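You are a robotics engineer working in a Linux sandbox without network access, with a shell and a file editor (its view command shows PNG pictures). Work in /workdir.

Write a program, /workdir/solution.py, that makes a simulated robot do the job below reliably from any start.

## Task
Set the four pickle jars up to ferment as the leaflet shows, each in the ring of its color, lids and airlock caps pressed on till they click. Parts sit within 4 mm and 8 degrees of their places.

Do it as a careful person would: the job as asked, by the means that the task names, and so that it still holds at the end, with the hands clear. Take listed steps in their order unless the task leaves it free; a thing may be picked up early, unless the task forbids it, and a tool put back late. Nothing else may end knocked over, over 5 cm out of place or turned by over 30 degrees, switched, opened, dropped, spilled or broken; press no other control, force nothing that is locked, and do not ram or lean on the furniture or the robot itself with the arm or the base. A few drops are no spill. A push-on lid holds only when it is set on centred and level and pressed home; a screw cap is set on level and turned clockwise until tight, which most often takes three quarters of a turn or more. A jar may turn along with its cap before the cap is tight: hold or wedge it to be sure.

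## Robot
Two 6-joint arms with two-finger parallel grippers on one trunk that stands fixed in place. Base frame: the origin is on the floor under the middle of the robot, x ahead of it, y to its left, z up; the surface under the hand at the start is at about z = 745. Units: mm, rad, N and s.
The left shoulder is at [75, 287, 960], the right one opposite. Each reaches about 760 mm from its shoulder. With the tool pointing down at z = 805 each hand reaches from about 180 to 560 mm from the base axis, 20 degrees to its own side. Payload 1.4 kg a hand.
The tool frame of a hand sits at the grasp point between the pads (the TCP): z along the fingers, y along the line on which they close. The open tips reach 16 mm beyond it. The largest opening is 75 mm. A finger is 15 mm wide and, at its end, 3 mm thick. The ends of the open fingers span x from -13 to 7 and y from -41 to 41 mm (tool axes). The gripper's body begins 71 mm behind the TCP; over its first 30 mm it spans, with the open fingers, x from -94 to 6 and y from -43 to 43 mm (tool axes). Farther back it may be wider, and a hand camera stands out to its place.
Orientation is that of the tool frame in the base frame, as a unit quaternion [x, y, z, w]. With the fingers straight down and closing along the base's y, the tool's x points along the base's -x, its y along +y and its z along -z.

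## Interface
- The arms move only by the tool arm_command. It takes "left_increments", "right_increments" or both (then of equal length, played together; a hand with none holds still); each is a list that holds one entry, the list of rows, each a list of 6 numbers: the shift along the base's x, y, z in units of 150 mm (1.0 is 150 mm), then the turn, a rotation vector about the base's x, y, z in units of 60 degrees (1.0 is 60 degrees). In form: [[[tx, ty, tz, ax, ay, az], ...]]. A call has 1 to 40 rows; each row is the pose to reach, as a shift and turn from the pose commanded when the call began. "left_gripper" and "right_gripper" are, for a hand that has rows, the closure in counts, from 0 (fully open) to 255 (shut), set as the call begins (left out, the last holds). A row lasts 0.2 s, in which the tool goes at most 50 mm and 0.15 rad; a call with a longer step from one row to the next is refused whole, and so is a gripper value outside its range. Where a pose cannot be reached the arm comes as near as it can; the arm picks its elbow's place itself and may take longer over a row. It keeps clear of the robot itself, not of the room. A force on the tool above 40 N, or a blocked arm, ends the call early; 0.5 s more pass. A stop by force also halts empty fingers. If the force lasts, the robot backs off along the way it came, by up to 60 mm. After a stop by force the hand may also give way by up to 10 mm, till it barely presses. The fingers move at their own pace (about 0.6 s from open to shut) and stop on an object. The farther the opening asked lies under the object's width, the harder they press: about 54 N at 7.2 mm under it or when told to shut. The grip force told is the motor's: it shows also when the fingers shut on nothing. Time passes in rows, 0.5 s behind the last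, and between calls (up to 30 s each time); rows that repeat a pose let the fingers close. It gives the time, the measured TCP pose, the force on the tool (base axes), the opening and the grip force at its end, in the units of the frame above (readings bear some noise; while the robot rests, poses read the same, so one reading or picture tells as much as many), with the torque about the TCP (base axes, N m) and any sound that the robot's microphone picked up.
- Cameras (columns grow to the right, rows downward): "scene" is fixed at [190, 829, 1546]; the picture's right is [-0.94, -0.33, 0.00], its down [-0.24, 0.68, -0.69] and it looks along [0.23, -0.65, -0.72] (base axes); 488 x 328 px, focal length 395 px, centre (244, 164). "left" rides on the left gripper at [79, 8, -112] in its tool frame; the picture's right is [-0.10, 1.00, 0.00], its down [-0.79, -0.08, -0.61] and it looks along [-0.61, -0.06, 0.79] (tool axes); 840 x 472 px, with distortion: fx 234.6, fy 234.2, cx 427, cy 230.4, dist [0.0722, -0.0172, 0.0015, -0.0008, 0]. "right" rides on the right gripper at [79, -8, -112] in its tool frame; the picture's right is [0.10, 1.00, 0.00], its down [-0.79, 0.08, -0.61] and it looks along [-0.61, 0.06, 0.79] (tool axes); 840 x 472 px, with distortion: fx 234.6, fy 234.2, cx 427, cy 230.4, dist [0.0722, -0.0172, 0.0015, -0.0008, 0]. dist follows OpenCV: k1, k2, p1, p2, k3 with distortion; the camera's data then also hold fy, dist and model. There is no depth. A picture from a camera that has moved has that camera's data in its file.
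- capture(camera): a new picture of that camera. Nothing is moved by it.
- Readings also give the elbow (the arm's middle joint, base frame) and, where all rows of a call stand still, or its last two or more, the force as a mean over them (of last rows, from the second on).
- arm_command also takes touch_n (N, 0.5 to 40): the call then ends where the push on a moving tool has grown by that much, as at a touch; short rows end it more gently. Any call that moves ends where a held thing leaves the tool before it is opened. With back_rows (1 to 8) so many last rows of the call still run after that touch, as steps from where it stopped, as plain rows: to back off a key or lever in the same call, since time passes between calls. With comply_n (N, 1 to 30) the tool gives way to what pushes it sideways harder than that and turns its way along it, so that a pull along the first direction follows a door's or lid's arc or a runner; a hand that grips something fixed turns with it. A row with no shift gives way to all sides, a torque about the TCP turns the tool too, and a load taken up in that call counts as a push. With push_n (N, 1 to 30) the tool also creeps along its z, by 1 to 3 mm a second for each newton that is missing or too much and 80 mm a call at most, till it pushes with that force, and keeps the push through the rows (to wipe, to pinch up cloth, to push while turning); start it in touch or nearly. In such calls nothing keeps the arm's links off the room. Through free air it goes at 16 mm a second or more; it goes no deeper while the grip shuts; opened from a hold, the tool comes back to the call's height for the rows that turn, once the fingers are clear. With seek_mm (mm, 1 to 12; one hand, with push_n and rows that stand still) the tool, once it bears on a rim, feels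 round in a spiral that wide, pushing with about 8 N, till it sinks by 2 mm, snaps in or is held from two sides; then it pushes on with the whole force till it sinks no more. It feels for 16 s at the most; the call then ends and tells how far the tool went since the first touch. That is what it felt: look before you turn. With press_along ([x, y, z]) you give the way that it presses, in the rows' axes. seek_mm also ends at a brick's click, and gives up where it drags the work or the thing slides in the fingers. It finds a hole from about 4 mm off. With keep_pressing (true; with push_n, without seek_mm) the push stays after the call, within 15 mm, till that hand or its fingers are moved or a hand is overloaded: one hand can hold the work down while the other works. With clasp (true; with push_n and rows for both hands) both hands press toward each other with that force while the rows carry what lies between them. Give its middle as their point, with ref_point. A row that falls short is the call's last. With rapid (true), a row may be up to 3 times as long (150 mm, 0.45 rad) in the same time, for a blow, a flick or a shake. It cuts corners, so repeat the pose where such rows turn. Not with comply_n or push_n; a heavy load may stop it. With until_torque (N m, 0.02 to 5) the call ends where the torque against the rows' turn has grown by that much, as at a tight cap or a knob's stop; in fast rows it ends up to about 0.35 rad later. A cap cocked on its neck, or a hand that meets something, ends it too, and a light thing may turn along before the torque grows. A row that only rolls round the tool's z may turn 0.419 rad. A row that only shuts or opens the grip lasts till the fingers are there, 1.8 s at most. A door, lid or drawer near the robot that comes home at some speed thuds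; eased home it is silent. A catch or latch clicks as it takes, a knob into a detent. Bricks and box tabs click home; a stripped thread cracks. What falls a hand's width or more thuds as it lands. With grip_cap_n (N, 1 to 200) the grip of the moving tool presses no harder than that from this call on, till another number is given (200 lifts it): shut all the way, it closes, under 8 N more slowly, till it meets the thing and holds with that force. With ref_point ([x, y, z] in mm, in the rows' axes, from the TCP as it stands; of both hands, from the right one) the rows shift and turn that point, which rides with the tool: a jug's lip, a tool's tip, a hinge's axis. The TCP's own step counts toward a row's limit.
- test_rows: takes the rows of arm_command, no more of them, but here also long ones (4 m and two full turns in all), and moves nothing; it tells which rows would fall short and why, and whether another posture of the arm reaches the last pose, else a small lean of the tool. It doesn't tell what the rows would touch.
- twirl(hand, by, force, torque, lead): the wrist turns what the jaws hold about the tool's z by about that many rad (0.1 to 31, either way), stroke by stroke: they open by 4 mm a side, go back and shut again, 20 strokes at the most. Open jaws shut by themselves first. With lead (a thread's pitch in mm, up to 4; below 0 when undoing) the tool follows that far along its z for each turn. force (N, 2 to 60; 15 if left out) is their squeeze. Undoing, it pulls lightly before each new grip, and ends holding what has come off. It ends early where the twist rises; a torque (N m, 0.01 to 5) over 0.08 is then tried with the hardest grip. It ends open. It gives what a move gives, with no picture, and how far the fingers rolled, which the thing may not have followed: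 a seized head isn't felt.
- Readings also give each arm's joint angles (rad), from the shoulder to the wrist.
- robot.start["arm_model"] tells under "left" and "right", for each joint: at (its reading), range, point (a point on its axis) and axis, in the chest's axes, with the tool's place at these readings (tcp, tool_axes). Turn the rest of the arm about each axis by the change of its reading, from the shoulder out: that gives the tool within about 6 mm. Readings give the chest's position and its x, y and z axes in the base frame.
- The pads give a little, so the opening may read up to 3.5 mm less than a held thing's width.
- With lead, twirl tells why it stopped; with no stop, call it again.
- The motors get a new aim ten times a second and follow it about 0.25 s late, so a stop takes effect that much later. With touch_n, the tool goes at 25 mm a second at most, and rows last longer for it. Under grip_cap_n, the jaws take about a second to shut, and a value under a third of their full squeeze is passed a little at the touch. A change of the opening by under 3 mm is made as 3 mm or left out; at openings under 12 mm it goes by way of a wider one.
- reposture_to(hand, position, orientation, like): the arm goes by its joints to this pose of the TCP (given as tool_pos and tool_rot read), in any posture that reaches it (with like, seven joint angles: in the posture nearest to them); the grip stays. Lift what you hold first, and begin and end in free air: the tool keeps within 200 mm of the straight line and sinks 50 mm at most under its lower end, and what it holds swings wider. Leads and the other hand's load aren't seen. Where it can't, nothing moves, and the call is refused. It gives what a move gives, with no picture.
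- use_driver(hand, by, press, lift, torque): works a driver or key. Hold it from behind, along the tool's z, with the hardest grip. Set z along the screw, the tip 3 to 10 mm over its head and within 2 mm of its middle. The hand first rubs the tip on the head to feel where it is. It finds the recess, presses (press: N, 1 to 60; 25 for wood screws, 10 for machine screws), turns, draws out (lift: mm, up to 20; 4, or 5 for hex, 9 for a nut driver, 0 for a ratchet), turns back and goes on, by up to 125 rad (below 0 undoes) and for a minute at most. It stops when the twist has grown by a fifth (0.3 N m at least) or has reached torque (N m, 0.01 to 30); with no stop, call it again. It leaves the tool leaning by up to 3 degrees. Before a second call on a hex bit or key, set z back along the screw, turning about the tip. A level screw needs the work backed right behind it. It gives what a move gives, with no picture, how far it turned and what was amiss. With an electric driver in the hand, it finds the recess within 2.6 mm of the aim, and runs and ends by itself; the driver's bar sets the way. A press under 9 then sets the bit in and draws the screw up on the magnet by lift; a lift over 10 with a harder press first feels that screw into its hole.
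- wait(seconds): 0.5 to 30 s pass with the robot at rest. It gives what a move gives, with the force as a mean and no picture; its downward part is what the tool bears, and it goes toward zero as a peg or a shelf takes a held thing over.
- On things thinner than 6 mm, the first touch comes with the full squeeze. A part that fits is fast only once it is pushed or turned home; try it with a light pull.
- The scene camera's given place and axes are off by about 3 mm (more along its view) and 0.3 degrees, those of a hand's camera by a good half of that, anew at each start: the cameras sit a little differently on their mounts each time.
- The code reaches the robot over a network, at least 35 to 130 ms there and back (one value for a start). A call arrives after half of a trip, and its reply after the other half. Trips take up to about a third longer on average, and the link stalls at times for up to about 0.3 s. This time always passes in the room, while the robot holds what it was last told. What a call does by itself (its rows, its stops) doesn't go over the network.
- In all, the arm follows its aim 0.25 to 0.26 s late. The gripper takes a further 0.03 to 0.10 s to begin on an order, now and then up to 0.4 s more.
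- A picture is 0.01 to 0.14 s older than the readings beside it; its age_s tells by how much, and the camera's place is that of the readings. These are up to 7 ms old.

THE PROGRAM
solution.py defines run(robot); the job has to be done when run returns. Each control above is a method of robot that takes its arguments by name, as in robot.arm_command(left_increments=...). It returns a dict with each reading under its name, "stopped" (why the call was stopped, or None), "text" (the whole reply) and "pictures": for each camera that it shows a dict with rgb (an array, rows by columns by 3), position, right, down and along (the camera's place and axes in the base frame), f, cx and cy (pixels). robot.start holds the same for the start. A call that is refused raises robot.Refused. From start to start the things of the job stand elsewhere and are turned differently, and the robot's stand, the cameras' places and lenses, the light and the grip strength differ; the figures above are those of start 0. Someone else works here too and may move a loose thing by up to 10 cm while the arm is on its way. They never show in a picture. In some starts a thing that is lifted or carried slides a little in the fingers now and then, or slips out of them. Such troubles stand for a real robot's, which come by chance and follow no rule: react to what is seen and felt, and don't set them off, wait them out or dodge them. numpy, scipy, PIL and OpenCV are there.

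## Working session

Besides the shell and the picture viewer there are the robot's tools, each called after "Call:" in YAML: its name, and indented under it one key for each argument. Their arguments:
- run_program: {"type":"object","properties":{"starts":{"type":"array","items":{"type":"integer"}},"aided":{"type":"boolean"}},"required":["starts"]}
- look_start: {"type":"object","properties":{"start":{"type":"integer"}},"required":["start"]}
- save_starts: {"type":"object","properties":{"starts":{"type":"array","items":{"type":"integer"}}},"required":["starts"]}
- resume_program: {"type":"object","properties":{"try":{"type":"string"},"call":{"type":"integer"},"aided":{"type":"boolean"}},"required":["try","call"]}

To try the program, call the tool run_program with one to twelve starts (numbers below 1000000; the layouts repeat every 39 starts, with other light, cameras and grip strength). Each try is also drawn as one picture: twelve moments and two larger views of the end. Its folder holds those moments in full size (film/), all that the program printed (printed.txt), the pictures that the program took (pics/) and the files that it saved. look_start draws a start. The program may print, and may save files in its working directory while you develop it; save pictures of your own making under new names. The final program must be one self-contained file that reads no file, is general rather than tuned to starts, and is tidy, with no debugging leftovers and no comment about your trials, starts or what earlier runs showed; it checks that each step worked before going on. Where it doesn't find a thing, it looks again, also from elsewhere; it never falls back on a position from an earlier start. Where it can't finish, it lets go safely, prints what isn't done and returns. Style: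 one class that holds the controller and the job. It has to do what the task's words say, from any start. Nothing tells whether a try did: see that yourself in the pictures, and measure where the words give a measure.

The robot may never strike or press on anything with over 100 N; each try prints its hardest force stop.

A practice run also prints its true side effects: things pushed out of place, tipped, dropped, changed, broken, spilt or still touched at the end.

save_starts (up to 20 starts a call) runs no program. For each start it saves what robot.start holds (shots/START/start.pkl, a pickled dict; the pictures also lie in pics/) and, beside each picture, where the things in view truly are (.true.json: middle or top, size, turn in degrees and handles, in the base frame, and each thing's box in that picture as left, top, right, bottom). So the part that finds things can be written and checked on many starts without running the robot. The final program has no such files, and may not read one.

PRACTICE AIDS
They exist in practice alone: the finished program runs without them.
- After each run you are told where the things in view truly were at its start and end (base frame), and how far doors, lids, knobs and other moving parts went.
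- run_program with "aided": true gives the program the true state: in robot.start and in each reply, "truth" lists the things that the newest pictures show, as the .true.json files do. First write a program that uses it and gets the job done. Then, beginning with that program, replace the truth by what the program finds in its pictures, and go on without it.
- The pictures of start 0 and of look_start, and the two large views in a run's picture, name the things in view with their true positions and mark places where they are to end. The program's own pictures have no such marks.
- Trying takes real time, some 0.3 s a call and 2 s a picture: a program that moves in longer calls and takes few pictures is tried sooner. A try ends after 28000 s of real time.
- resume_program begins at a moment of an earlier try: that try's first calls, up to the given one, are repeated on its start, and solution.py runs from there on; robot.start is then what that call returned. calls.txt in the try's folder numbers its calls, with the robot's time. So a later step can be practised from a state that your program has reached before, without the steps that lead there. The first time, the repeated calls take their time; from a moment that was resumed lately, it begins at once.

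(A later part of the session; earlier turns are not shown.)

Call:
run_program:
  starts: [57,53,62,43,72]
  aided: true

```text
start 57: the program ran to its end; ended at 1079 s after 596 calls; force stops 0; side effects: none; picture: runs/024_start57/film.png
truly, at the start (base frame, mm): fermenting caddy middle [463.0, 120.0, 762.0], turned -83.0 degrees; cucumber pickle jar middle [583.0, 387.0, 804.0], turned -134.0 degrees; pickling weight middle [453.0, 412.0, 768.0], turned 117.0 degrees; airlock middle [627.0, -348.0, 775.0], turned 170.0 degrees; carrot pickle jar middle [479.0, 495.0, 804.0], turned -102.0 degrees; pickling weight middle [531.0, 289.0, 768.0], turned 179.0 degrees; airlock middle [516.0, -332.0, 775.0], turned 25.0 degrees; cabbage pickle jar middle [569.0, 499.0, 804.0], turned -82.0 degrees; pickling weight middle [353.0, 510.0, 768.0], turned 5.0 degrees; airlock middle [392.0, -237.0, 785.0], turned -63.0 degrees; lemon pickle jar middle [378.0, 328.0, 804.0], turned 14.0 degrees; pickling weight middle [348.0, 404.0, 768.0], turned 8.0 degrees; airlock middle [352.0, -354.0, 775.0], turned 24.0 degrees; fermenting lid middle [587.0, -98.0, 768.0], turned 25.0 degrees; airlock cap middle [331.0, -83.0, 761.0], turned -144.0 degrees; fermenting lid middle [560.0, -190.0, 768.0], turned -90.0 degrees
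truly, at the end (base frame, mm): fermenting caddy middle [464.0, 120.0, 762.0], turned -83.0 degrees; cucumber pickle jar middle [507.0, 176.0, 809.0], turned -164.0 degrees; pickling weight middle [418.0, 64.0, 839.0], turned 68.0 degrees; airlock middle [627.0, -348.0, 775.0], turned 170.0 degrees; carrot pickle jar middle [519.0, 76.0, 809.0], turned -152.0 degrees; pickling weight middle [506.0, 175.0, 839.0], turned 169.0 degrees; airlock middle [516.0, -332.0, 775.0], turned 25.0 degrees; cabbage pickle jar middle [407.0, 164.0, 809.0], turned -122.0 degrees; pickling weight middle [353.0, 510.0, 768.0], turned 5.0 degrees; airlock middle [392.0, -237.0, 785.0], turned -63.0 degrees; lemon pickle jar middle [419.0, 65.0, 809.0], turned -17.0 degrees; pickling weight middle [519.0, 77.0, 839.0], turned -43.0 degrees; airlock middle [352.0, -354.0, 775.0], turned 24.0 degrees; fermenting lid middle [587.0, -98.0, 768.0], turned 25.0 degrees; airlock cap middle [331.0, -83.0, 761.0], turned -144.0 degrees; fermenting lid middle [560.0, -190.0, 768.0], turned -90.0 degrees
Setback: the weight does not go into its place
Setback: the weight does not show in its place
Setback: no weight is to be seen within reach
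Setback: no weight is to be seen within reach
Setback: no weight is to be seen within reach
Setback: no weight is to be seen within reach
Setback: no weight is to be seen within reach
Setback: no weight is to be seen within reach
Setback: no weight is to be seen within reach
Not done in the green ring: lid, airlock, cap
Not done in the orange ring: lid, airlock, cap
Not done in the purple ring: weight, lid, airlock, cap
Not done in the yellow ring: lid, airlock, cap
END [2, 2, 1, 2] calls 596 t 1079 cpu 114

start 53: the program ran to its end; ended at 1348 s after 698 calls; force stops 0; side effects: none; picture: runs/024_start53/film.png
truly, at the start (base frame, mm): fermenting caddy middle [507.0, -49.0, 762.0], turned -85.0 degrees; cucumber pickle jar middle [679.0, 243.0, 800.0], turned 88.0 degrees; pickling weight middle [598.0, 302.0, 768.0], turned -2.0 degrees; airlock middle [737.0, -427.0, 760.0], turned -97.0 degrees; carrot pickle jar middle [503.0, 362.0, 804.0], turned 55.0 degrees; pickling weight middle [461.0, 123.0, 768.0], turned -150.0 degrees; airlock middle [429.0, -582.0, 760.0], turned -177.0 degrees; cabbage pickle jar middle [608.0, 395.0, 800.0], turned 171.0 degrees; pickling weight middle [405.0, 364.0, 768.0], turned 155.0 degrees; airlock middle [588.0, -507.0, 775.0], turned -136.0 degrees; lemon pickle jar middle [610.0, 150.0, 804.0], turned -115.0 degrees; pickling weight middle [385.0, 185.0, 768.0], turned -125.0 degrees; airlock middle [369.0, -508.0, 775.0], turned 164.0 degrees; fermenting lid middle [668.0, -261.0, 766.0], turned 165.0 degrees; airlock cap middle [401.0, -201.0, 759.0], turned 164.0 degrees; fermenting lid middle [637.0, -357.0, 768.0], turned -125.0 degrees
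truly, at the end (base frame, mm): fermenting caddy middle [504.0, -46.0, 762.0], turned -85.0 degrees; cucumber pickle jar middle [549.0, 7.0, 809.0], turned 71.0 degrees; pickling weight middle [450.0, -2.0, 839.0], turned -42.0 degrees; airlock middle [458.0, -100.0, 886.0], turned -124.0 degrees; carrot pickle jar middle [559.0, -91.0, 809.0], turned 5.0 degrees; pickling weight middle [549.0, 8.0, 839.0], turned -161.0 degrees; airlock middle [450.0, -1.0, 886.0], turned -13.0 degrees; cabbage pickle jar middle [450.0, -1.0, 809.0], turned 88.0 degrees; pickling weight middle [458.0, -100.0, 839.0], turned 98.0 degrees; airlock middle [559.0, -91.0, 886.0], turned -85.0 degrees; lemon pickle jar middle [458.0, -99.0, 809.0], turned -149.0 degrees; pickling weight middle [560.0, -92.0, 839.0], turned -156.0 degrees; airlock middle [549.0, 8.0, 886.0], turned -126.0 degrees; fermenting lid middle [458.0, -99.0, 861.0], turned -179.0 degrees; airlock cap middle [458.0, -100.0, 913.0], turned 121.0 degrees; fermenting lid middle [549.0, 7.0, 861.0], turned -84.0 degrees
Setback: the weight has slipped out of the left hand
Setback: no airlock is to be seen within reach
Setback: no airlock is to be seen within reach
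Setback: the airlock has to be taken anew
END [5, 5, 5, 5] calls 698 t 1348 cpu 120

start 62: the program ran to its end; ended at 1324 s after 676 calls; force stops 0; side effects: none; picture: runs/024_start62/film.png
truly, at the start (base frame, mm): fermenting caddy middle [501.0, 49.0, 762.0], turned -94.0 degrees; cucumber pickle jar middle [670.0, 332.0, 801.0], turned -147.0 degrees; pickling weight middle [506.0, 298.0, 768.0], turned -85.0 degrees; airlock middle [643.0, -306.0, 785.0], turned 112.0 degrees; carrot pickle jar middle [490.0, 527.0, 775.0], turned 5.0 degrees; pickling weight middle [535.0, 209.0, 768.0], turned 32.0 degrees; airlock middle [587.0, -329.0, 785.0], turned -162.0 degrees; cabbage pickle jar middle [584.0, 478.0, 801.0], turned -172.0 degrees; pickling weight middle [576.0, 288.0, 768.0], turned -1.0 degrees; airlock middle [527.0, -381.0, 775.0], turned -91.0 degrees; lemon pickle jar middle [631.0, 214.0, 804.0], turned -76.0 degrees; pickling weight middle [384.0, 310.0, 768.0], turned -8.0 degrees; airlock middle [626.0, -390.0, 775.0], turned -51.0 degrees; fermenting lid middle [679.0, -145.0, 764.0], turned -45.0 degrees; airlock cap middle [398.0, -172.0, 761.0], turned 109.0 degrees; fermenting lid middle [610.0, -240.0, 768.0], turned -90.0 degrees
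truly, at the end (base frame, mm): fermenting caddy middle [502.0, 49.0, 762.0], turned -94.0 degrees; cucumber pickle jar middle [555.0, 95.0, 809.0], turned -179.0 degrees; pickling weight middle [557.0, 95.0, 839.0], turned -105.0 degrees; airlock middle [643.0, -306.0, 785.0], turned 112.0 degrees; carrot pickle jar middle [549.0, -5.0, 809.0], turned -11.0 degrees; pickling weight middle [447.0, 0.0, 839.0], turned 3.0 degrees; airlock middle [587.0, -329.0, 785.0], turned -162.0 degrees; cabbage pickle jar middle [454.0, 102.0, 809.0], turned 109.0 degrees; pickling weight middle [390.0, 508.0, 758.0], turned 30.0 degrees; airlock middle [527.0, -381.0, 775.0], turned -91.0 degrees; lemon pickle jar middle [448.0, 2.0, 809.0], turned -105.0 degrees; pickling weight middle [549.0, -5.0, 839.0], turned -37.0 degrees; airlock middle [626.0, -390.0, 775.0], turned -51.0 degrees; fermenting lid middle [679.0, -145.0, 764.0], turned -45.0 degrees; airlock cap middle [398.0, -172.0, 761.0], turned 109.0 degrees; fermenting lid middle [610.0, -240.0, 768.0], turned -90.0 degrees
Setback: the weight does not show in its place
Setback: the weight does not show where it was
Setback: the weight has to be taken anew
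Setback: the weight does not show where it was
Setback: the weight does not go into its place
Setback: the weight has to be taken anew
Setback: the weight does not show where it was
Setback: the weight does not go into its place
Not done in the green ring: lid, airlock, cap
Not done in the orange ring: weight, lid, airlock, cap
Not done in the purple ring: weight, lid, airlock, cap
Not done in the yellow ring: weight, lid, airlock, cap
END [2, 1, 1, 1] calls 676 t 1324 cpu 115

start 43: the program ran to its end; ended at 1418 s after 753 calls; force stops 0; side effects: none; picture: runs/024_start43/film.png
truly, at the start (base frame, mm): fermenting caddy middle [464.0, -108.0, 762.0], turned -160.0 degrees; cucumber pickle jar middle [570.0, 196.0, 804.0], turned -30.0 degrees; pickling weight middle [470.0, 190.0, 768.0], turned -90.0 degrees; airlock middle [590.0, -554.0, 775.0], turned 58.0 degrees; carrot pickle jar middle [464.0, 315.0, 804.0], turned -156.0 degrees; pickling weight middle [421.0, 66.0, 768.0], turned 120.0 degrees; airlock middle [347.0, -556.0, 775.0], turned 131.0 degrees; cabbage pickle jar middle [578.0, 343.0, 800.0], turned 147.0 degrees; pickling weight middle [328.0, 335.0, 765.0], turned 68.0 degrees; airlock middle [316.0, -475.0, 775.0], turned 1.0 degrees; lemon pickle jar middle [346.0, 104.0, 804.0], turned 91.0 degrees; pickling weight middle [341.0, 213.0, 768.0], turned 174.0 degrees; airlock middle [458.0, -634.0, 760.0], turned -43.0 degrees; fermenting lid middle [603.0, -291.0, 768.0], turned -174.0 degrees; airlock cap middle [365.0, -280.0, 761.0], turned -90.0 degrees; fermenting lid middle [585.0, -395.0, 768.0], turned -23.0 degrees
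truly, at the end (base frame, mm): fermenting caddy middle [464.0, -108.0, 762.0], turned -160.0 degrees; cucumber pickle jar middle [529.0, -138.0, 809.0], turned -60.0 degrees; pickling weight middle [496.0, -44.0, 839.0], turned -104.0 degrees; airlock middle [590.0, -554.0, 775.0], turned 58.0 degrees; carrot pickle jar middle [435.0, -173.0, 809.0], turned 165.0 degrees; pickling weight middle [528.0, -138.0, 839.0], turned 93.0 degrees; airlock middle [347.0, -556.0, 775.0], turned 131.0 degrees; cabbage pickle jar middle [494.0, -44.0, 809.0], turned 50.0 degrees; pickling weight middle [328.0, 335.0, 765.0], turned 68.0 degrees; airlock middle [316.0, -475.0, 775.0], turned 1.0 degrees; lemon pickle jar middle [399.0, -79.0, 809.0], turned 61.0 degrees; pickling weight middle [341.0, 213.0, 768.0], turned 174.0 degrees; airlock middle [458.0, -634.0, 760.0], turned -43.0 degrees; fermenting lid middle [603.0, -291.0, 768.0], turned -174.0 degrees; airlock cap middle [365.0, -280.0, 761.0], turned -90.0 degrees; fermenting lid middle [585.0, -395.0, 768.0], turned -23.0 degrees
Setback: the weight does not show where it was
Setback: no jar is to be seen within reach
Setback: no jar is to be seen within reach
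Setback: no jar is to be seen within reach
Setback: no weight is to be seen within reach
Setback: no weight is to be seen within reach
Setback: no weight is to be seen within reach
Setback: no weight is to be seen within reach
Setback: no weight is to be seen within reach
Setback: no weight is to be seen within reach
Setback: no weight is to be seen within reach
Setback: no weight is to be seen within reach
Not done in the green ring: weight, lid, airlock, cap
Not done in the orange ring: weight, lid, airlock, cap
Not done in the purple ring: weight, lid, airlock, cap
Not done in the yellow ring: weight, lid, airlock, cap
END [1, 1, 1, 1] calls 753 t 1418 cpu 230

start 72: the program ran to its end; ended at 1504 s after 811 calls; force stops 0; side effects: none; picture: runs/024_start72/film.png
truly, at the start (base frame, mm): fermenting caddy middle [585.0, -54.0, 762.0], turned -87.0 degrees; cucumber pickle jar middle [678.0, 237.0, 804.0], turned -81.0 degrees; pickling weight middle [572.0, 248.0, 768.0], turned 92.0 degrees; airlock middle [582.0, -504.0, 762.0], turned 16.0 degrees; carrot pickle jar middle [428.0, 301.0, 800.0], turned 84.0 degrees; pickling weight middle [551.0, 158.0, 768.0], turned 102.0 degrees; airlock middle [723.0, -487.0, 775.0], turned 69.0 degrees; cabbage pickle jar middle [679.0, 327.0, 804.0], turned -86.0 degrees; pickling weight middle [454.0, 384.0, 765.0], turned -12.0 degrees; airlock middle [419.0, -492.0, 775.0], turned 178.0 degrees; lemon pickle jar middle [705.0, 123.0, 804.0], turned 159.0 degrees; pickling weight middle [464.0, 183.0, 768.0], turned -53.0 degrees; airlock middle [477.0, -503.0, 775.0], turned 119.0 degrees; fermenting lid middle [729.0, -255.0, 764.0], turned -123.0 degrees; airlock cap middle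 [443.0, -245.0, 761.0], turned 132.0 degrees; fermenting lid middle [660.0, -340.0, 768.0], turned -90.0 degrees
truly, at the end (base frame, mm): fermenting caddy middle [585.0, -54.0, 762.0], turned -87.0 degrees; cucumber pickle jar middle [634.0, -1.0, 809.0], turned -107.0 degrees; pickling weight middle [539.0, -106.0, 839.0], turned 51.0 degrees; airlock middle [539.0, -107.0, 886.0], turned 2.0 degrees; carrot pickle jar middle [637.0, -102.0, 809.0], turned 51.0 degrees; pickling weight middle [634.0, -2.0, 839.0], turned 82.0 degrees; airlock middle [533.0, -7.0, 886.0], turned 118.0 degrees; cabbage pickle jar middle [533.0, -6.0, 809.0], turned -126.0 degrees; pickling weight middle [533.0, -6.0, 839.0], turned -111.0 degrees; airlock middle [633.0, -1.0, 886.0], turned -122.0 degrees; lemon pickle jar middle [539.0, -107.0, 809.0], turned 127.0 degrees; pickling weight middle [636.0, -102.0, 839.0], turned -83.0 degrees; airlock middle [637.0, -102.0, 886.0], turned 159.0 degrees; fermenting lid middle [539.0, -107.0, 861.0], turned -101.0 degrees; airlock cap middle [539.0, -107.0, 913.0], turned 172.0 degrees; fermenting lid middle [637.0, -102.0, 861.0], turned -70.0 degrees
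Setback: the right arm has no free way
Setback: the right arm has no free way
Setback: the jar has to be taken anew
Setback: the jar does not show where it was
Setback: the airlock does not show where it was
Setback: the cap does not show where it was
END [5, 5, 5, 5] calls 811 t 1504 cpu 113
```

```bash
cd /workdir; ls; wc -l src/*
```

```text
__pycache__
an1.py
an2.py
an3.py
an4.py
an5.py
anch.pkl
build.py
cols.pkl
cols2.pkl
cols3.pkl
core.py
dev.py
dev2.py
ed.py
exp.py
kin.py
kin0.py
o1.txt
o2.txt
pal.py
pics
runs
selfcol.pkl
sfm.py
shots
sn.py
solution.py
src
start0
t1.py
t10.py
t11.py
t12.py
t13.py
t14.py
t15.py
t16.py
t17.py
t18.py
t19.py
t2.py
t20.py
t21.py
t22.py
t23.py
t24.py
t25.py
t26.py
t27.py
t28.py
t29.py
t3.py
t30.py
t31.py
t32.py
t33.py
t34.py
t35.py
t36.py
t37.py
t38.py
t39.py
t4.py
t40.py
t41.py
t5.py
t6.py
t7.py
t8.py
t9.py
tl.py
truthlib.py
v
w25.pkl
   15 src/00_head.py
  135 src/10_geo.py
  156 src/20_calib.py
  191 src/30_shapes.py
  209 src/40_fit.py
  349 src/50_find.py
  178 src/60_plan.py
  211 src/70_control.py
  173 src/75_look.py
   62 src/80_job.py
  164 src/85_act.py
    4 src/99_run.py
 1847 total
```

```bash
cd /workdir; cat src/00_head* src/10_geo* src/20_calib* src/30_shapes*
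```

```text
"""Sets up the fermenting kit: jars into their rings, then weights, lids, airlocks and caps.

Lengths are in mm and angles in rad. A pose is a pair (position, rotation matrix). Every part is a
body of revolution, placed by the middle of its underside (foot) and the direction of its axis.
"""
import contextlib
import functools
import itertools
from types import SimpleNamespace as Record

import cv2
import numpy as np
from scipy import linalg, ndimage, sparse
from scipy.spatial.transform import Rotation

# ---------------------------------------------------------------------------------- geometry

TABLE, BOARD = 745.0, 755.0
UP = np.array([0.0, 0.0, 1.0])
SIDE = {"left": 1, "right": -1}
OTHER = {"left": "right", "right": "left"}
Q_MIN = np.array([-2.583, -1.536, 0.45, -1.536, 0.035, -2.059])
Q_MAX = np.array([3.019, 2.059, 3.054, 1.536, 3.107, 2.059])
UPPER_ARM, FOREARM, WRIST_LINK = 264.0, np.array([245.0, 0.0, 60.0]), 74.0
WRIST_TO_TCP = np.array([44.0, 0.0, 166.3])


def norm(v):
    return np.linalg.norm(v, axis=-1)


def unit(v):
    return np.asarray(v, float) / np.maximum(norm(v), 1e-9)[..., None]


def turn(axis, angle):
    """Rotation matrices about a coordinate axis (0, 1 or 2)."""
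    i, j = (axis + 1) % 3, (axis + 2) % 3
    m = np.zeros(np.shape(angle) + (3, 3))
    m[..., axis, axis] = 1
    m[..., i, i] = m[..., j, j] = np.cos(angle)
    m[..., j, i] = np.sin(angle)
    m[..., i, j] = -m[..., j, i]
    return m


SPINS = turn(2, np.radians(np.arange(0, 360, 10)))


def rot(vector):
    return Rotation.from_rotvec(vector).as_matrix()


def rotvec(matrix):
    return Rotation.from_matrix(matrix).as_rotvec()


def apply(matrix, vector):
    return (matrix @ np.asarray(vector, float)[..., None])[..., 0]


def angle_between(a, b):
    return np.arctan2(norm(np.cross(a, b)), np.sum(a * b, axis=-1))


def align(a, b):
    """The smallest rotation that takes direction a to direction b."""
    return rot(unit(np.cross(a, b) + [1e-12, 0, 0]) * angle_between(a, b))


def tool_down(yaw, pitch, bank=0.0):
    """The tool pointing down, then leaned toward the heading yaw by pitch and sideways by bank."""
    return turn(2, yaw) @ turn(1, -np.asarray(pitch)) @ turn(0, bank) @ np.diag([-1.0, 1.0, -1.0])


def arm_base(hand):
    return np.array([60.0, 300.0 * SIDE[hand], 960.0])


def chain(hand, q):
    """Shoulder, elbow, wrist pitch joint, wrist centre, TCP and tool rotation for joint angles."""
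    side, q = SIDE[hand], np.asarray(q)
    r = turn(2, -side * q[..., 0])
    shoulder = arm_base(hand) + 20 * r[..., 0]
    r = r @ turn(1, q[..., 1])
    elbow = shoulder + UPPER_ARM * r[..., 2]
    r = r @ turn(1, q[..., 2] - np.pi / 2)
    knuckle = elbow + r @ FOREARM
    r = r @ turn(1, q[..., 3])
    wrist = knuckle + WRIST_LINK * r[..., 0]
    r = r @ turn(2, side * (q[..., 4] - np.pi / 2)) @ turn(0, -side * q[..., 5]) @ turn(1, np.pi / 2)
    return shoulder, elbow, knuckle, wrist, wrist + r @ WRIST_TO_TCP, r


def forward(hand, q):
    return chain(hand, q)[4:]


def inverse(hand, p, r):
    """Joint angles for tool poses, elbow up; NaN where a pose is out of reach."""
    side, length = SIDE[hand], norm(FOREARM)
    w = p - r @ WRIST_TO_TCP - arm_base(hand)
    heading = np.arctan2(w[..., 1], w[..., 0])
    local = turn(2, -heading) @ r @ turn(1, -np.pi / 2)
    yaw = np.arcsin(np.clip(local[..., 1, 0], -1, 1))
    pitch = np.pi / 2 - np.arctan2(local[..., 0, 0], -local[..., 2, 0])
    rest = turn(2, -yaw) @ turn(1, -pitch) @ local
    roll = np.arctan2(rest[..., 2, 1], rest[..., 1, 1])
    out = np.hypot(w[..., 0], w[..., 1]) - 20 - WRIST_LINK * np.cos(pitch)
    up = w[..., 2] + WRIST_LINK * np.sin(pitch)
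    cos = (out**2 + up**2 - UPPER_ARM**2 - length**2) / (2 * UPPER_ARM * length)
    bend = np.arccos(np.where(np.abs(cos) <= 1, cos, np.nan))
    shoulder = np.arctan2(out, up) - np.arctan2(length * np.sin(bend), UPPER_ARM + length * cos)
    elbow = bend + np.arctan2(FOREARM[2], FOREARM[0])
    return np.stack([-side * heading, shoulder, elbow, pitch - shoulder - elbow + np.pi / 2,
                     side * yaw + np.pi / 2, -side * roll], -1)


def joint_room(q):
    """The least distance of any joint from its limits; negative where there is no solution."""
    return np.nan_to_num(np.minimum(q - Q_MIN, Q_MAX - q).min(-1), nan=-1.0)


def jacobian(hand, q):
    """Tool shift (mm) and turn (rad) for each radian of each joint."""
    p, r = forward(hand, q + np.vstack([np.zeros(6), 1e-5 * np.eye(6)]))
    return np.hstack([p[1:] - p[0], rotvec(r[1:] @ r[0].T)]).T / 1e-5


def project(view, points):
    """Pixels and depths of points in a hand camera's picture."""
    local = (points - view.position) @ view.rotation
    depth = np.maximum(local[..., 2], 1e-3)
    x, y = local[..., 0] / depth, local[..., 1] / depth
    k1, k2, p1, p2 = view.dist[:4]
    r2 = np.minimum(x * x + y * y, 3.9)
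    radial = 1 + r2 * (k1 + k2 * r2)
    u = x * radial + 2 * p1 * x * y + p2 * (r2 + 2 * x * x)
    v = y * radial + p1 * (r2 + 2 * y * y) + 2 * p2 * x * y
    return np.stack([u, v], -1) * view.focal + view.centre, np.where(r2 < 3.9, local[..., 2], -1.0)


def unproject(view, pixels):
    """Normalised image coordinates of pixels."""
    matrix = np.array([[view.focal[0], 0, view.centre[0]], [0, view.focal[1], view.centre[1]], [0, 0, 1]])
    stop = (cv2.TERM_CRITERIA_COUNT, 30, 0)
    pixels = np.asarray(pixels, float).reshape(-1, 1, 2)
    return cv2.undistortPointsIter(pixels, matrix, view.dist, None, None, stop)[:, 0]


# ------------------------------------------------------------------------------- calibration
# An arm's error model holds, in this order: the joints' zero offsets, their sag under gravity,
# and the shift and turn of the camera on its mount and of the arm on its stand.

BACKLASH = np.array([0.0024, 0.0014, 0.0007, 0.001, 0.0022, 0.0015])
ERROR_MEAN = np.r_[0, 0.003, 0.006, 0.005, 0, 0, 0, 0.0008, 0, 0.005, 0.015, 0,
                   -0.7, 0.3, -1.5, 0, 0, 0, 0, 0, -4, 0, -0.02, 0]
ERROR_SPREAD = np.r_[0.018, 0.009, 0.011, 0.04, 0.03, 0.05, 1e-6, 0.0005, 0.0008, 0.003, 0.007, 1e-6,
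                     1.5, 1.3, 1.8, 0.003, 0.003, 0.001, 1.2, 0.7, 2.5, 0.004, 0.009, 0.001]
VIEW_SPREAD = np.array([0.35] * 3 + [0.0012] * 3)


def gravity_torque(hand, q):
    """Rough torque (N m) that the arm's own weight puts on each joint."""
    steps = np.asarray(q)[..., None, :] + np.vstack([np.zeros(6), 1e-4 * np.eye(6)])
    shoulder, elbow, knuckle, wrist, _, r = chain(hand, steps)
    energy = 0.00981 * (0.5 * shoulder + 1.2 * elbow + 0.7 * knuckle + 1.35 * wrist + 63 * r[..., 2])[..., 2]
    return (energy[..., :1] - energy[..., 1:]) / 1e-4


def joint_error(hand, error, q, lag):
    return error[:6] + error[6:12] * gravity_torque(hand, q) - BACKLASH * np.tanh(lag / 0.005)


def true_pose(hand, error, q, lag=0.0):
    """Where the tool truly is when the motors read q and trail their command by lag."""
    p, r = forward(hand, q + joint_error(hand, error, q, lag))
    stand = rot(error[21:24])
    return arm_base(hand) + error[18:21] + apply(stand, p - arm_base(hand)), stand @ r


def motor_angles(hand, error, p, r):
    """The motor readings at which the tool truly has these poses."""
    stand = rot(error[21:24]).T
    q = inverse(hand, arm_base(hand) + apply(stand, p - arm_base(hand) - error[18:21]), stand @ r)
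    return q - joint_error(hand, error, q - error[:6], 0.0)


def camera_pose(view, error):
    """A picture's true camera pose, from the pose that the readings gave for it."""
    p0, r0 = forward(view.hand, view.q)
    p, r = true_pose(view.hand, error, view.q, view.lag)
    return (p + r @ (r0.T @ (view.told[0] - p0) + error[12:15]),
            r @ rot(error[15:18]) @ r0.T @ view.told[1])


def feature_tracks(views):
    """Texture points seen in three or more views: view index, point index, image coordinates."""
    sift = cv2.SIFT_create(1500, contrastThreshold=0.015, enable_precise_upscale=True)
    places, looks = [], []
    for view in views:
        keys, look = sift.detectAndCompute(cv2.cvtColor(view.rgb, cv2.COLOR_RGB2GRAY), view.free)
        places.append(unproject(view, [key.pt for key in keys]))
        looks.append(np.sqrt(look / look.sum(1, keepdims=True)))
    first = np.cumsum([0] + [len(p) for p in places])
    links = []
    for i, j in itertools.combinations(range(len(views)), 2):
        alike = looks[i] @ looks[j].T
        a, b = np.arange(len(alike)), alike.argmax(1)
        mutual, best = alike.argmax(0)[b] == a, alike[a, b]
        alike[a, b] = 0
        a = np.flatnonzero(mutual & (1 - best < 0.64 * (1 - alike.max(1))))
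        if len(a) >= 20:
            inlier = cv2.findEssentialMat(places[i][a], places[j][b[a]], np.eye(3), cv2.USAC_MAGSAC,
                                          0.999, 1 / views[i].focal[0])[1]
            if inlier is not None and inlier.sum() >= 20:
                a = a[inlier[:, 0] > 0]
                links.append(np.c_[first[i] + a, first[j] + b[a]])
    links = np.vstack(links)
    graph = sparse.coo_matrix((np.ones(len(links)), links.T), (first[-1], first[-1]))
    track = sparse.csgraph.connected_components(graph, directed=False)[1]
    owner = np.repeat(np.arange(len(views)), np.diff(first))
    size = np.bincount(track)
    distinct = np.bincount(np.unique(np.c_[track, owner], axis=0)[:, 0])
    keep = ((size >= 3) & (size == distinct))[track]
    return owner[keep], np.unique(track[keep], return_inverse=True)[1], np.vstack(places)[keep]


def sum_by(index, values, count):
    total = np.zeros((count,) + values.shape[1:])
    np.add.at(total, index, values)
    return total


def error_slope(view, error):
    """How a picture's camera shifts and turns with each figure of its arm's error model."""
    p, r = camera_pose(view, error)
    nudged = [camera_pose(view, error + step) for step in 1e-6 * np.eye(len(error))]
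    slope = np.array([np.r_[p1 - p, rotvec(r1 @ r.T)] for p1, r1 in nudged]).T / 1e-6
    return np.hstack([slope, 0 * slope] if view.hand == "left" else [0 * slope, slope])


def calibrate(views):
    """Bundle adjustment of both arms' error models over pictures of the still room.

    Corrects the views. Returns the models, a root of their covariance, the texture points and
    the median miss in pixels.
    """
    seen_by, point, seen_at = feature_tracks(views)
    count, n, size = point.max() + 1, len(views), len(ERROR_MEAN)
    mean = np.r_[ERROR_MEAN, ERROR_MEAN, np.zeros(6 * n)]
    spread = np.r_[ERROR_SPREAD, ERROR_SPREAD, np.tile(VIEW_SPREAD, n)]
    state = mean.copy()
    errors = {"left": state[:size], "right": state[size:2 * size]}
    gain = views[0].focal[0] / (1 + np.sum(seen_at**2, 1))**0.25

    def cameras():
        positions, rotations, slope = [], [], np.zeros((6 * n, len(state)))
        slope[:, 2 * size:] = np.eye(6 * n)
        for k, view in enumerate(views):
            error, slack = errors[view.hand], state[2 * size + 6 * k:][:6]
            p, r = camera_pose(view, error)
            slope[6 * k:6 * k + 6, :2 * size] = error_slope(view, error)
            positions.append(p + slack[:3])
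            rotations.append(rot(slack[3:]) @ r)
        return np.array(positions)[seen_by], np.array(rotations)[seen_by], slope

    for step, scale in enumerate([30, 20, 12, 8, 5, 3, 3, 2, 2, 1.5, 1.5, 1.5, 1.5, 1.5]):
        origin, axes, slope = cameras()
        if step in (0, 3, 6):
            ray = unit(apply(axes, np.c_[seen_at, np.ones(len(point))]))
            across = np.eye(3) - ray[:, :, None] * ray[:, None, :]
            points = apply(np.linalg.pinv(sum_by(point, across, count)), sum_by(point, apply(across, origin), count))
        arm = points[point] - origin
        local = apply(axes.transpose(0, 2, 1), arm)
        depth = np.maximum(local[:, 2:], 20)
        miss = (local[:, :2] / depth - seen_at) * gain[:, None]
        weight = (local[:, 2] > 20) / (1 + (norm(miss) / scale)**2) / 0.5
        by_local = np.concatenate([np.broadcast_to(np.eye(2), (len(point), 2, 2)),
                                   -(local[:, :2] / depth)[..., None]], 2)
        by_point = (by_local * (gain * weight / depth[:, 0])[:, None, None]) @ axes.transpose(0, 2, 1)
        by_camera = np.concatenate([-by_point, np.cross(by_point, arm[:, None])], 2)
        residual = miss * weight[:, None]
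        point_h = sum_by(point, by_point.transpose(0, 2, 1) @ by_point, count)
        point_g = sum_by(point, apply(by_point.transpose(0, 2, 1), residual), count)
        point_h += np.eye(3) / (30 + 0.3 * norm(points - [400, 0, 900]))[:, None, None]**2
        mixed = np.zeros((n, 6, count, 3))
        mixed[seen_by, :, point] = by_camera.transpose(0, 2, 1) @ by_point
        point_inverse = np.linalg.inv(point_h)
        reduce = np.einsum("aipj,pjk->aipk", mixed, point_inverse).reshape(6 * n, -1)
        mixed = mixed.reshape(6 * n, -1)
        h = sparse.block_diag(list(sum_by(seen_by, by_camera.transpose(0, 2, 1) @ by_camera, n))).toarray()
        g = sum_by(seen_by, apply(by_camera.transpose(0, 2, 1), residual), n).ravel()
        h, g, slope = h - reduce @ mixed.T, g - reduce @ point_g.ravel(), slope * spread
        covariance = np.linalg.inv(slope.T @ h @ slope + np.eye(len(state)))
        change = -covariance @ (slope.T @ g + (state - mean) / spread)
        state += change * spread
        points -= apply(point_inverse, point_g + (mixed.T @ slope @ change).reshape(-1, 3))
    sound = np.bincount(point, norm(miss) < 1, count) >= 3
    for view, slack in zip(views, state[2 * size:].reshape(-1, 6)):
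        p, r = camera_pose(view, errors[view.hand])
        view.position, view.rotation = p + slack[:3], rot(slack[3:]) @ r
    doubt = spread[:2 * size, None] * np.linalg.cholesky(covariance[:2 * size, :2 * size])
    return Record(errors=errors, doubt=doubt, points=points[sound], miss=np.median(norm(miss)))


# ------------------------------------------------------------------------------------ shapes
# A block is an upright prism with rounded corners and perhaps a bore: its middle x and y, half
# sides, corner radius, bore radius, low and high. Blocks take up room. Convex solids, given by
# 14 planes (outward normal and offset), hide what lies behind them. Circles (x, y, radius,
# height) and walls (blocks) show as edges in a picture. All are in the thing's own frame.


def drum(radius, low, high, bore=-1e4, at=(0, 0)):
    return (*at, 0, 0, radius, bore, low, high)


def box(x, y, z):
    return (np.mean(x), np.mean(y), np.ptp(x) / 2, np.ptp(y) / 2, 0, -1e4, min(z), max(z))


def drum_solids(drums):
    around = np.arange(12) * np.pi / 6
    normals = np.c_[np.cos(around), np.sin(around)]
    planes = np.zeros((len(drums), 14, 4))
    planes[:, :12, :2] = normals
    planes[:, :12, 3] = -drums[:, :2] @ normals.T - 0.966 * drums[:, 4:5]
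    planes[:, 12:, 2] = [-1, 1]
    planes[:, 12:, 3] = drums[:, 6:] * [1, -1]
    return planes


def shape(blocks, opaque=(), circles=(), walls=(), top=None):
    """The figures of a kind of thing; extent and span are its reach from its foot and its middle."""
    blocks = np.array(blocks, float)
    reach, height = norm(np.abs(blocks[:, :2]) + blocks[:, 2:4]) + blocks[:, 4], blocks[:, 7].max()
    corners = np.array([(-1, -1, 1), (1, -1, 1), (1, 1, 1), (-1, 1, 1)]) * top if top else np.zeros((0, 3))
    return Record(blocks=blocks, solids=drum_solids(np.reshape(opaque, (-1, 8))), walls=np.reshape(walls, (-1, 8)),
                  circles=[(0, 0, *circle)[-4:] for circle in circles], corners=corners, height=height,
                  radius=blocks[:, 4].max(), extent=np.hypot(reach.max(), np.abs(blocks[:, 6:]).max()),
                  span=np.hypot(reach.max(), height / 2))


RING_PLACES = {"green": (-50, 50), "orange": (50, 50), "purple": (-50, -50), "yellow": (50, -50)}
RINGS = [drum(38.8, 15, 35, 32, at) for at in RING_PLACES.values()]
SOCKETS = [drum(13.6, 10, 30, at=(x, -95)) for x in (-105, -35, 35, 105)]
PLANK = box((-140, 140), (-135, 135), (0, 10))
SHAPES = {
    "caddy": shape(RINGS + [box((-100, 100), (-100, 100), (0, 15))], RINGS,
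                   [(*at, 38.8, height) for at in RING_PLACES.values() for height in (15.2, 35)], RINGS),
    "board": shape([PLANK], top=(140, 135, 10)),
    "rack": shape(SOCKETS + [PLANK], SOCKETS, [(*socket[:2], *circle) for socket in SOCKETS
                                               for circle in ((13.6, 10.5), (13.6, 30), (5, 30))], SOCKETS, (140, 135, 10)),
    "jar": shape([drum(30, 0, 66), drum(30, 66, 85, 27), drum(26, 85, 98, 24)], [drum(27.4, 0, 65.5)],
                 [(30, 2), (27.5, 65.5), (25.5, 98)], [drum(29.5, 3, 78), drum(25.7, 88, 97)]),
    "weight": shape([drum(22, 0, 8), drum(7.5, 8, 26)], [drum(21.7, 0.4, 7.7), drum(7.3, 8, 23.3)],
                    [(21.7, 0.4), (21.8, 7.7), (7.6, 23.3)], [drum(21.8, 0, 8), drum(7.3, 9, 23)]),
    "lid": shape([drum(30, 0, 13), drum(12.7, 13, 26)], [drum(29.6, 0, 13), drum(12.4, 13, 26)],
                 [(29.6, 0), (30, 13), (12.4, 13.3), (12.6, 26)], [drum(30, 0, 13), drum(12.6, 13, 26)]),
    "airlock": shape([drum(4.5, 0, 18), drum(15, 18, 60)], [],
                     [(14.7, 60), (13.6, 18.6), (8.9, 49.3)],
                     [drum(14.8, 20, 59), drum(4.7, 0, 15), drum(9, 26, 48)]),
    "cap": shape([drum(18, 0, 12)], [drum(17.5, 0.6, 11.4)],
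                 [(17.7, 0.6), (17.5, 11.4), (15.3, 0.3)], [drum(17.6, 0, 11.7)]),
}
PARTS = ("jar", "weight", "lid", "airlock", "cap")


def thing_at(kind, p, r=np.eye(3), **more):
    """A thing of a kind, with its foot at p and its axis along the z of rotation r."""
    return Record(kind=kind, shape=SHAPES[kind], p=np.array(p, float), r=r, seated=kind not in PARTS,
                  doubts=0, **more)


def obstacle(blocks, p=np.zeros(3), r=np.eye(3)):
    return Record(kind="obstacle", shape=shape(blocks), p=p, r=r)


def distance(points, thing, limit=70.0):
    """The signed distance of points from a thing, up to the limit."""
    blocks, result = thing.shape.blocks, np.full(len(points), limit)
    reach = blocks[:, 2:4] + blocks[:, 4:5]
    low = np.r_[(blocks[:, :2] - reach).min(0), blocks[:, 6].min()] - limit
    high = np.r_[(blocks[:, :2] + reach).max(0), blocks[:, 7].max()] + limit
    x, y, z = thing.r.T @ points.T - (thing.r.T @ thing.p)[:, None]
    near = np.flatnonzero((z < high[2]) & (x > low[0]) & (x < high[0]) & (y > low[1]) & (y < high[1]) & (z > low[2]))
    x, y, z = x[near], y[near], z[near]
    for at_x, at_y, half_x, half_y, radius, bore, bottom, top in blocks:
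        out = corner(np.abs(x - at_x) - half_x, np.abs(y - at_y) - half_y)
        gap = corner(np.maximum(out - radius, bore - out), np.maximum(bottom - z, z - top))
        result[near] = np.minimum(result[near], gap)
    return result


def corner(a, b):
    """The signed distance from the corner of two square faces, given the distances from each."""
    return np.sqrt(np.maximum(a, 0)**2 + np.maximum(b, 0)**2) + np.minimum(np.maximum(a, b), 0)


def rim_points(kind):
    """Points round the edges and walls of a part, in its own frame."""
    a = np.arange(10) * np.pi / 5
    return np.vstack([np.c_[radius * np.cos(a), radius * np.sin(a), np.full(10, height)]
                      for *_, radius, _, low, high in SHAPES[kind].blocks
                      for height in np.linspace(low, high, 2 + int((high - low) / 25))])


def placed(solids, p, r):
    normals = solids[..., :3] @ r.T
    return np.concatenate([normals, solids[..., 3:] - normals @ p[:, None]], -1)


def blocked(origin, points, solids):
    """Which points are hidden from the origin by any of the solids."""
    rays, planes = np.float32(points - origin), solids.transpose(1, 0, 2)
    start = np.float32(planes[..., :3] @ origin + planes[..., 3])
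    rise = np.float32(planes[..., :3]) @ rays.T
    cross = -start[..., None] / np.where(np.abs(rise) < 1e-9, 1e-9, rise)
    enter = np.where(rise <= -1e-9, cross, 0).max(0)
    leave = np.where(rise > -1e-9, cross, 1).min(0)
    return (enter < np.minimum(leave, 1)).any(0)


# The hand is made of lofts: stacks of rectangles (z, x from, x to, y from, y to) in the tool frame.

FINGER = np.array([(16, -4, 4, 0, 2.5), (0, -13, 5, 0, 5.5), (-20, -31, 6, 0, 12), (-38, -56, 6, 0, 18),
                   (-52, -90, 6, 0, 24), (-71, -90, 6, 0, 27)])
CAMERA = np.array([79.0, 0.0, -112.0])


def hand_lofts(hand, opening):
    """The camera, its stalk, the gripper's neck and body, and the two fingers."""
    y, finger = 8 * SIDE[hand], FINGER + [0, 0, 0, opening / 2, opening / 2]
    return [np.array(loft, float) for loft in (
        [(-109, 74, 97, y - 10, y + 10), (-132, 74, 97, y - 10, y + 10)],
        [(-120, -16, 74, y - 6, y + 6), (-132, -16, 74, y - 6, y + 6)],
        [(-90, -98, -16, -30, 30), (-190, -74, -16, -30, 30)],
        [(-59, -94, 6, -43, 43), (-90, -94, 6, -46, 46)],
        finger, finger[:, [0, 1, 2, 4, 3]] * [1, 1, 1, -1, -1])]


def loft_solids(lofts, grow):
    near, far = np.vstack([loft[:-1] for loft in lofts]), np.vstack([loft[1:] for loft in lofts])
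    slope, sign = (far - near)[:, 1:] / (far - near)[:, :1], np.array([-1, 1, -1, 1])
    planes = np.zeros((len(near), 6, 4))
    planes[:, range(6), [0, 0, 1, 1, 2, 2]] = [*sign, 1, -1]
    planes[:, :4, 2] = -sign * slope
    planes[:, :, 3] = np.c_[-sign * (near[:, 1:] - slope * near[:, :1]), -near[:, 0], far[:, 0]] - grow
    return planes[:, np.arange(14) % 6]


@functools.cache
def hand_points(hand, opening):
    """Points on the hand's skin, closest together at the fingertips."""
    points = []
    for loft in hand_lofts(hand, opening):
        levels = [z for z in (16, 11, 6, 0, -6, -13, -20, -29, -38, -120, -155) if loft[-1, 0] < z < loft[0, 0]]
        for z in {*levels, *loft[:, 0]}:
            x0, x1, y0, y1 = (np.interp(-z, -loft[:, 0], column) for column in loft.T[1:])
            step = min(9 + (16 - z) / 4, 26)
            xs, ys = (np.linspace(a, b, 1 + int(np.ceil((b - a) / step))) for a, b in ((x0, x1), (y0, y1)))
            points += [(x, y, z) for x in xs for y in ys if x in (x0, x1) or y in (y0, y1)]
    return np.array(points)


def links(hand, q):
    """The arm's links as rods: their ends and radii."""
    shoulder, elbow, knuckle, wrist, _, r = chain(hand, q)
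    across = unit(np.cross(elbow - shoulder, knuckle - elbow))
    motor = wrist + 80 * unit(np.cross(wrist - knuckle, across))
    return [(shoulder, elbow, 45), (elbow, knuckle, 42), (knuckle, wrist, 40), (wrist, motor, 36)]


def arm_points(arm, q, opening, load):
    """Points of the arm, hand and load (tool frame) at each set of angles, and each one's radius."""
    p, r = true_pose(arm.hand, arm.error, q)
    skin = np.vstack([hand_points(arm.hand, round(opening)), load])
    points, radii = [p[:, None] + skin @ r.transpose(0, 2, 1)], [np.clip(-skin[:, 2] / 25 - 0.5, 0, 4)]
    shares = [0.8, 1], np.arange(1, 8) / 7, [0.5, 1], [0.5, 1]
    for (start, end, radius), share in zip(links(arm.hand, q), shares):
        points.append(start[:, None] + (end - start)[:, None] * np.array(share)[:, None])
        radii.append(np.full(len(share), radius))
    return np.concatenate(points, 1), np.concatenate(radii)


def hand_blocks(hand, opening):
    return [box((min(a[1], b[1]), max(a[2], b[2])), (min(a[3], b[3]), max(a[4], b[4])), (a[0], b[0]))
            for loft in hand_lofts(hand, opening) for a, b in zip(loft, loft[1:])]


def arm_obstacles(arm, q, opening):
    """The hand and the links of an arm at these motor angles."""
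    return [obstacle(hand_blocks(arm.hand, opening), *true_pose(arm.hand, arm.error, q))] + [
        obstacle([drum(radius, -radius, norm(end - start) + radius)], start, align(UP, end - start))
        for start, end, radius in links(arm.hand, q)]
```

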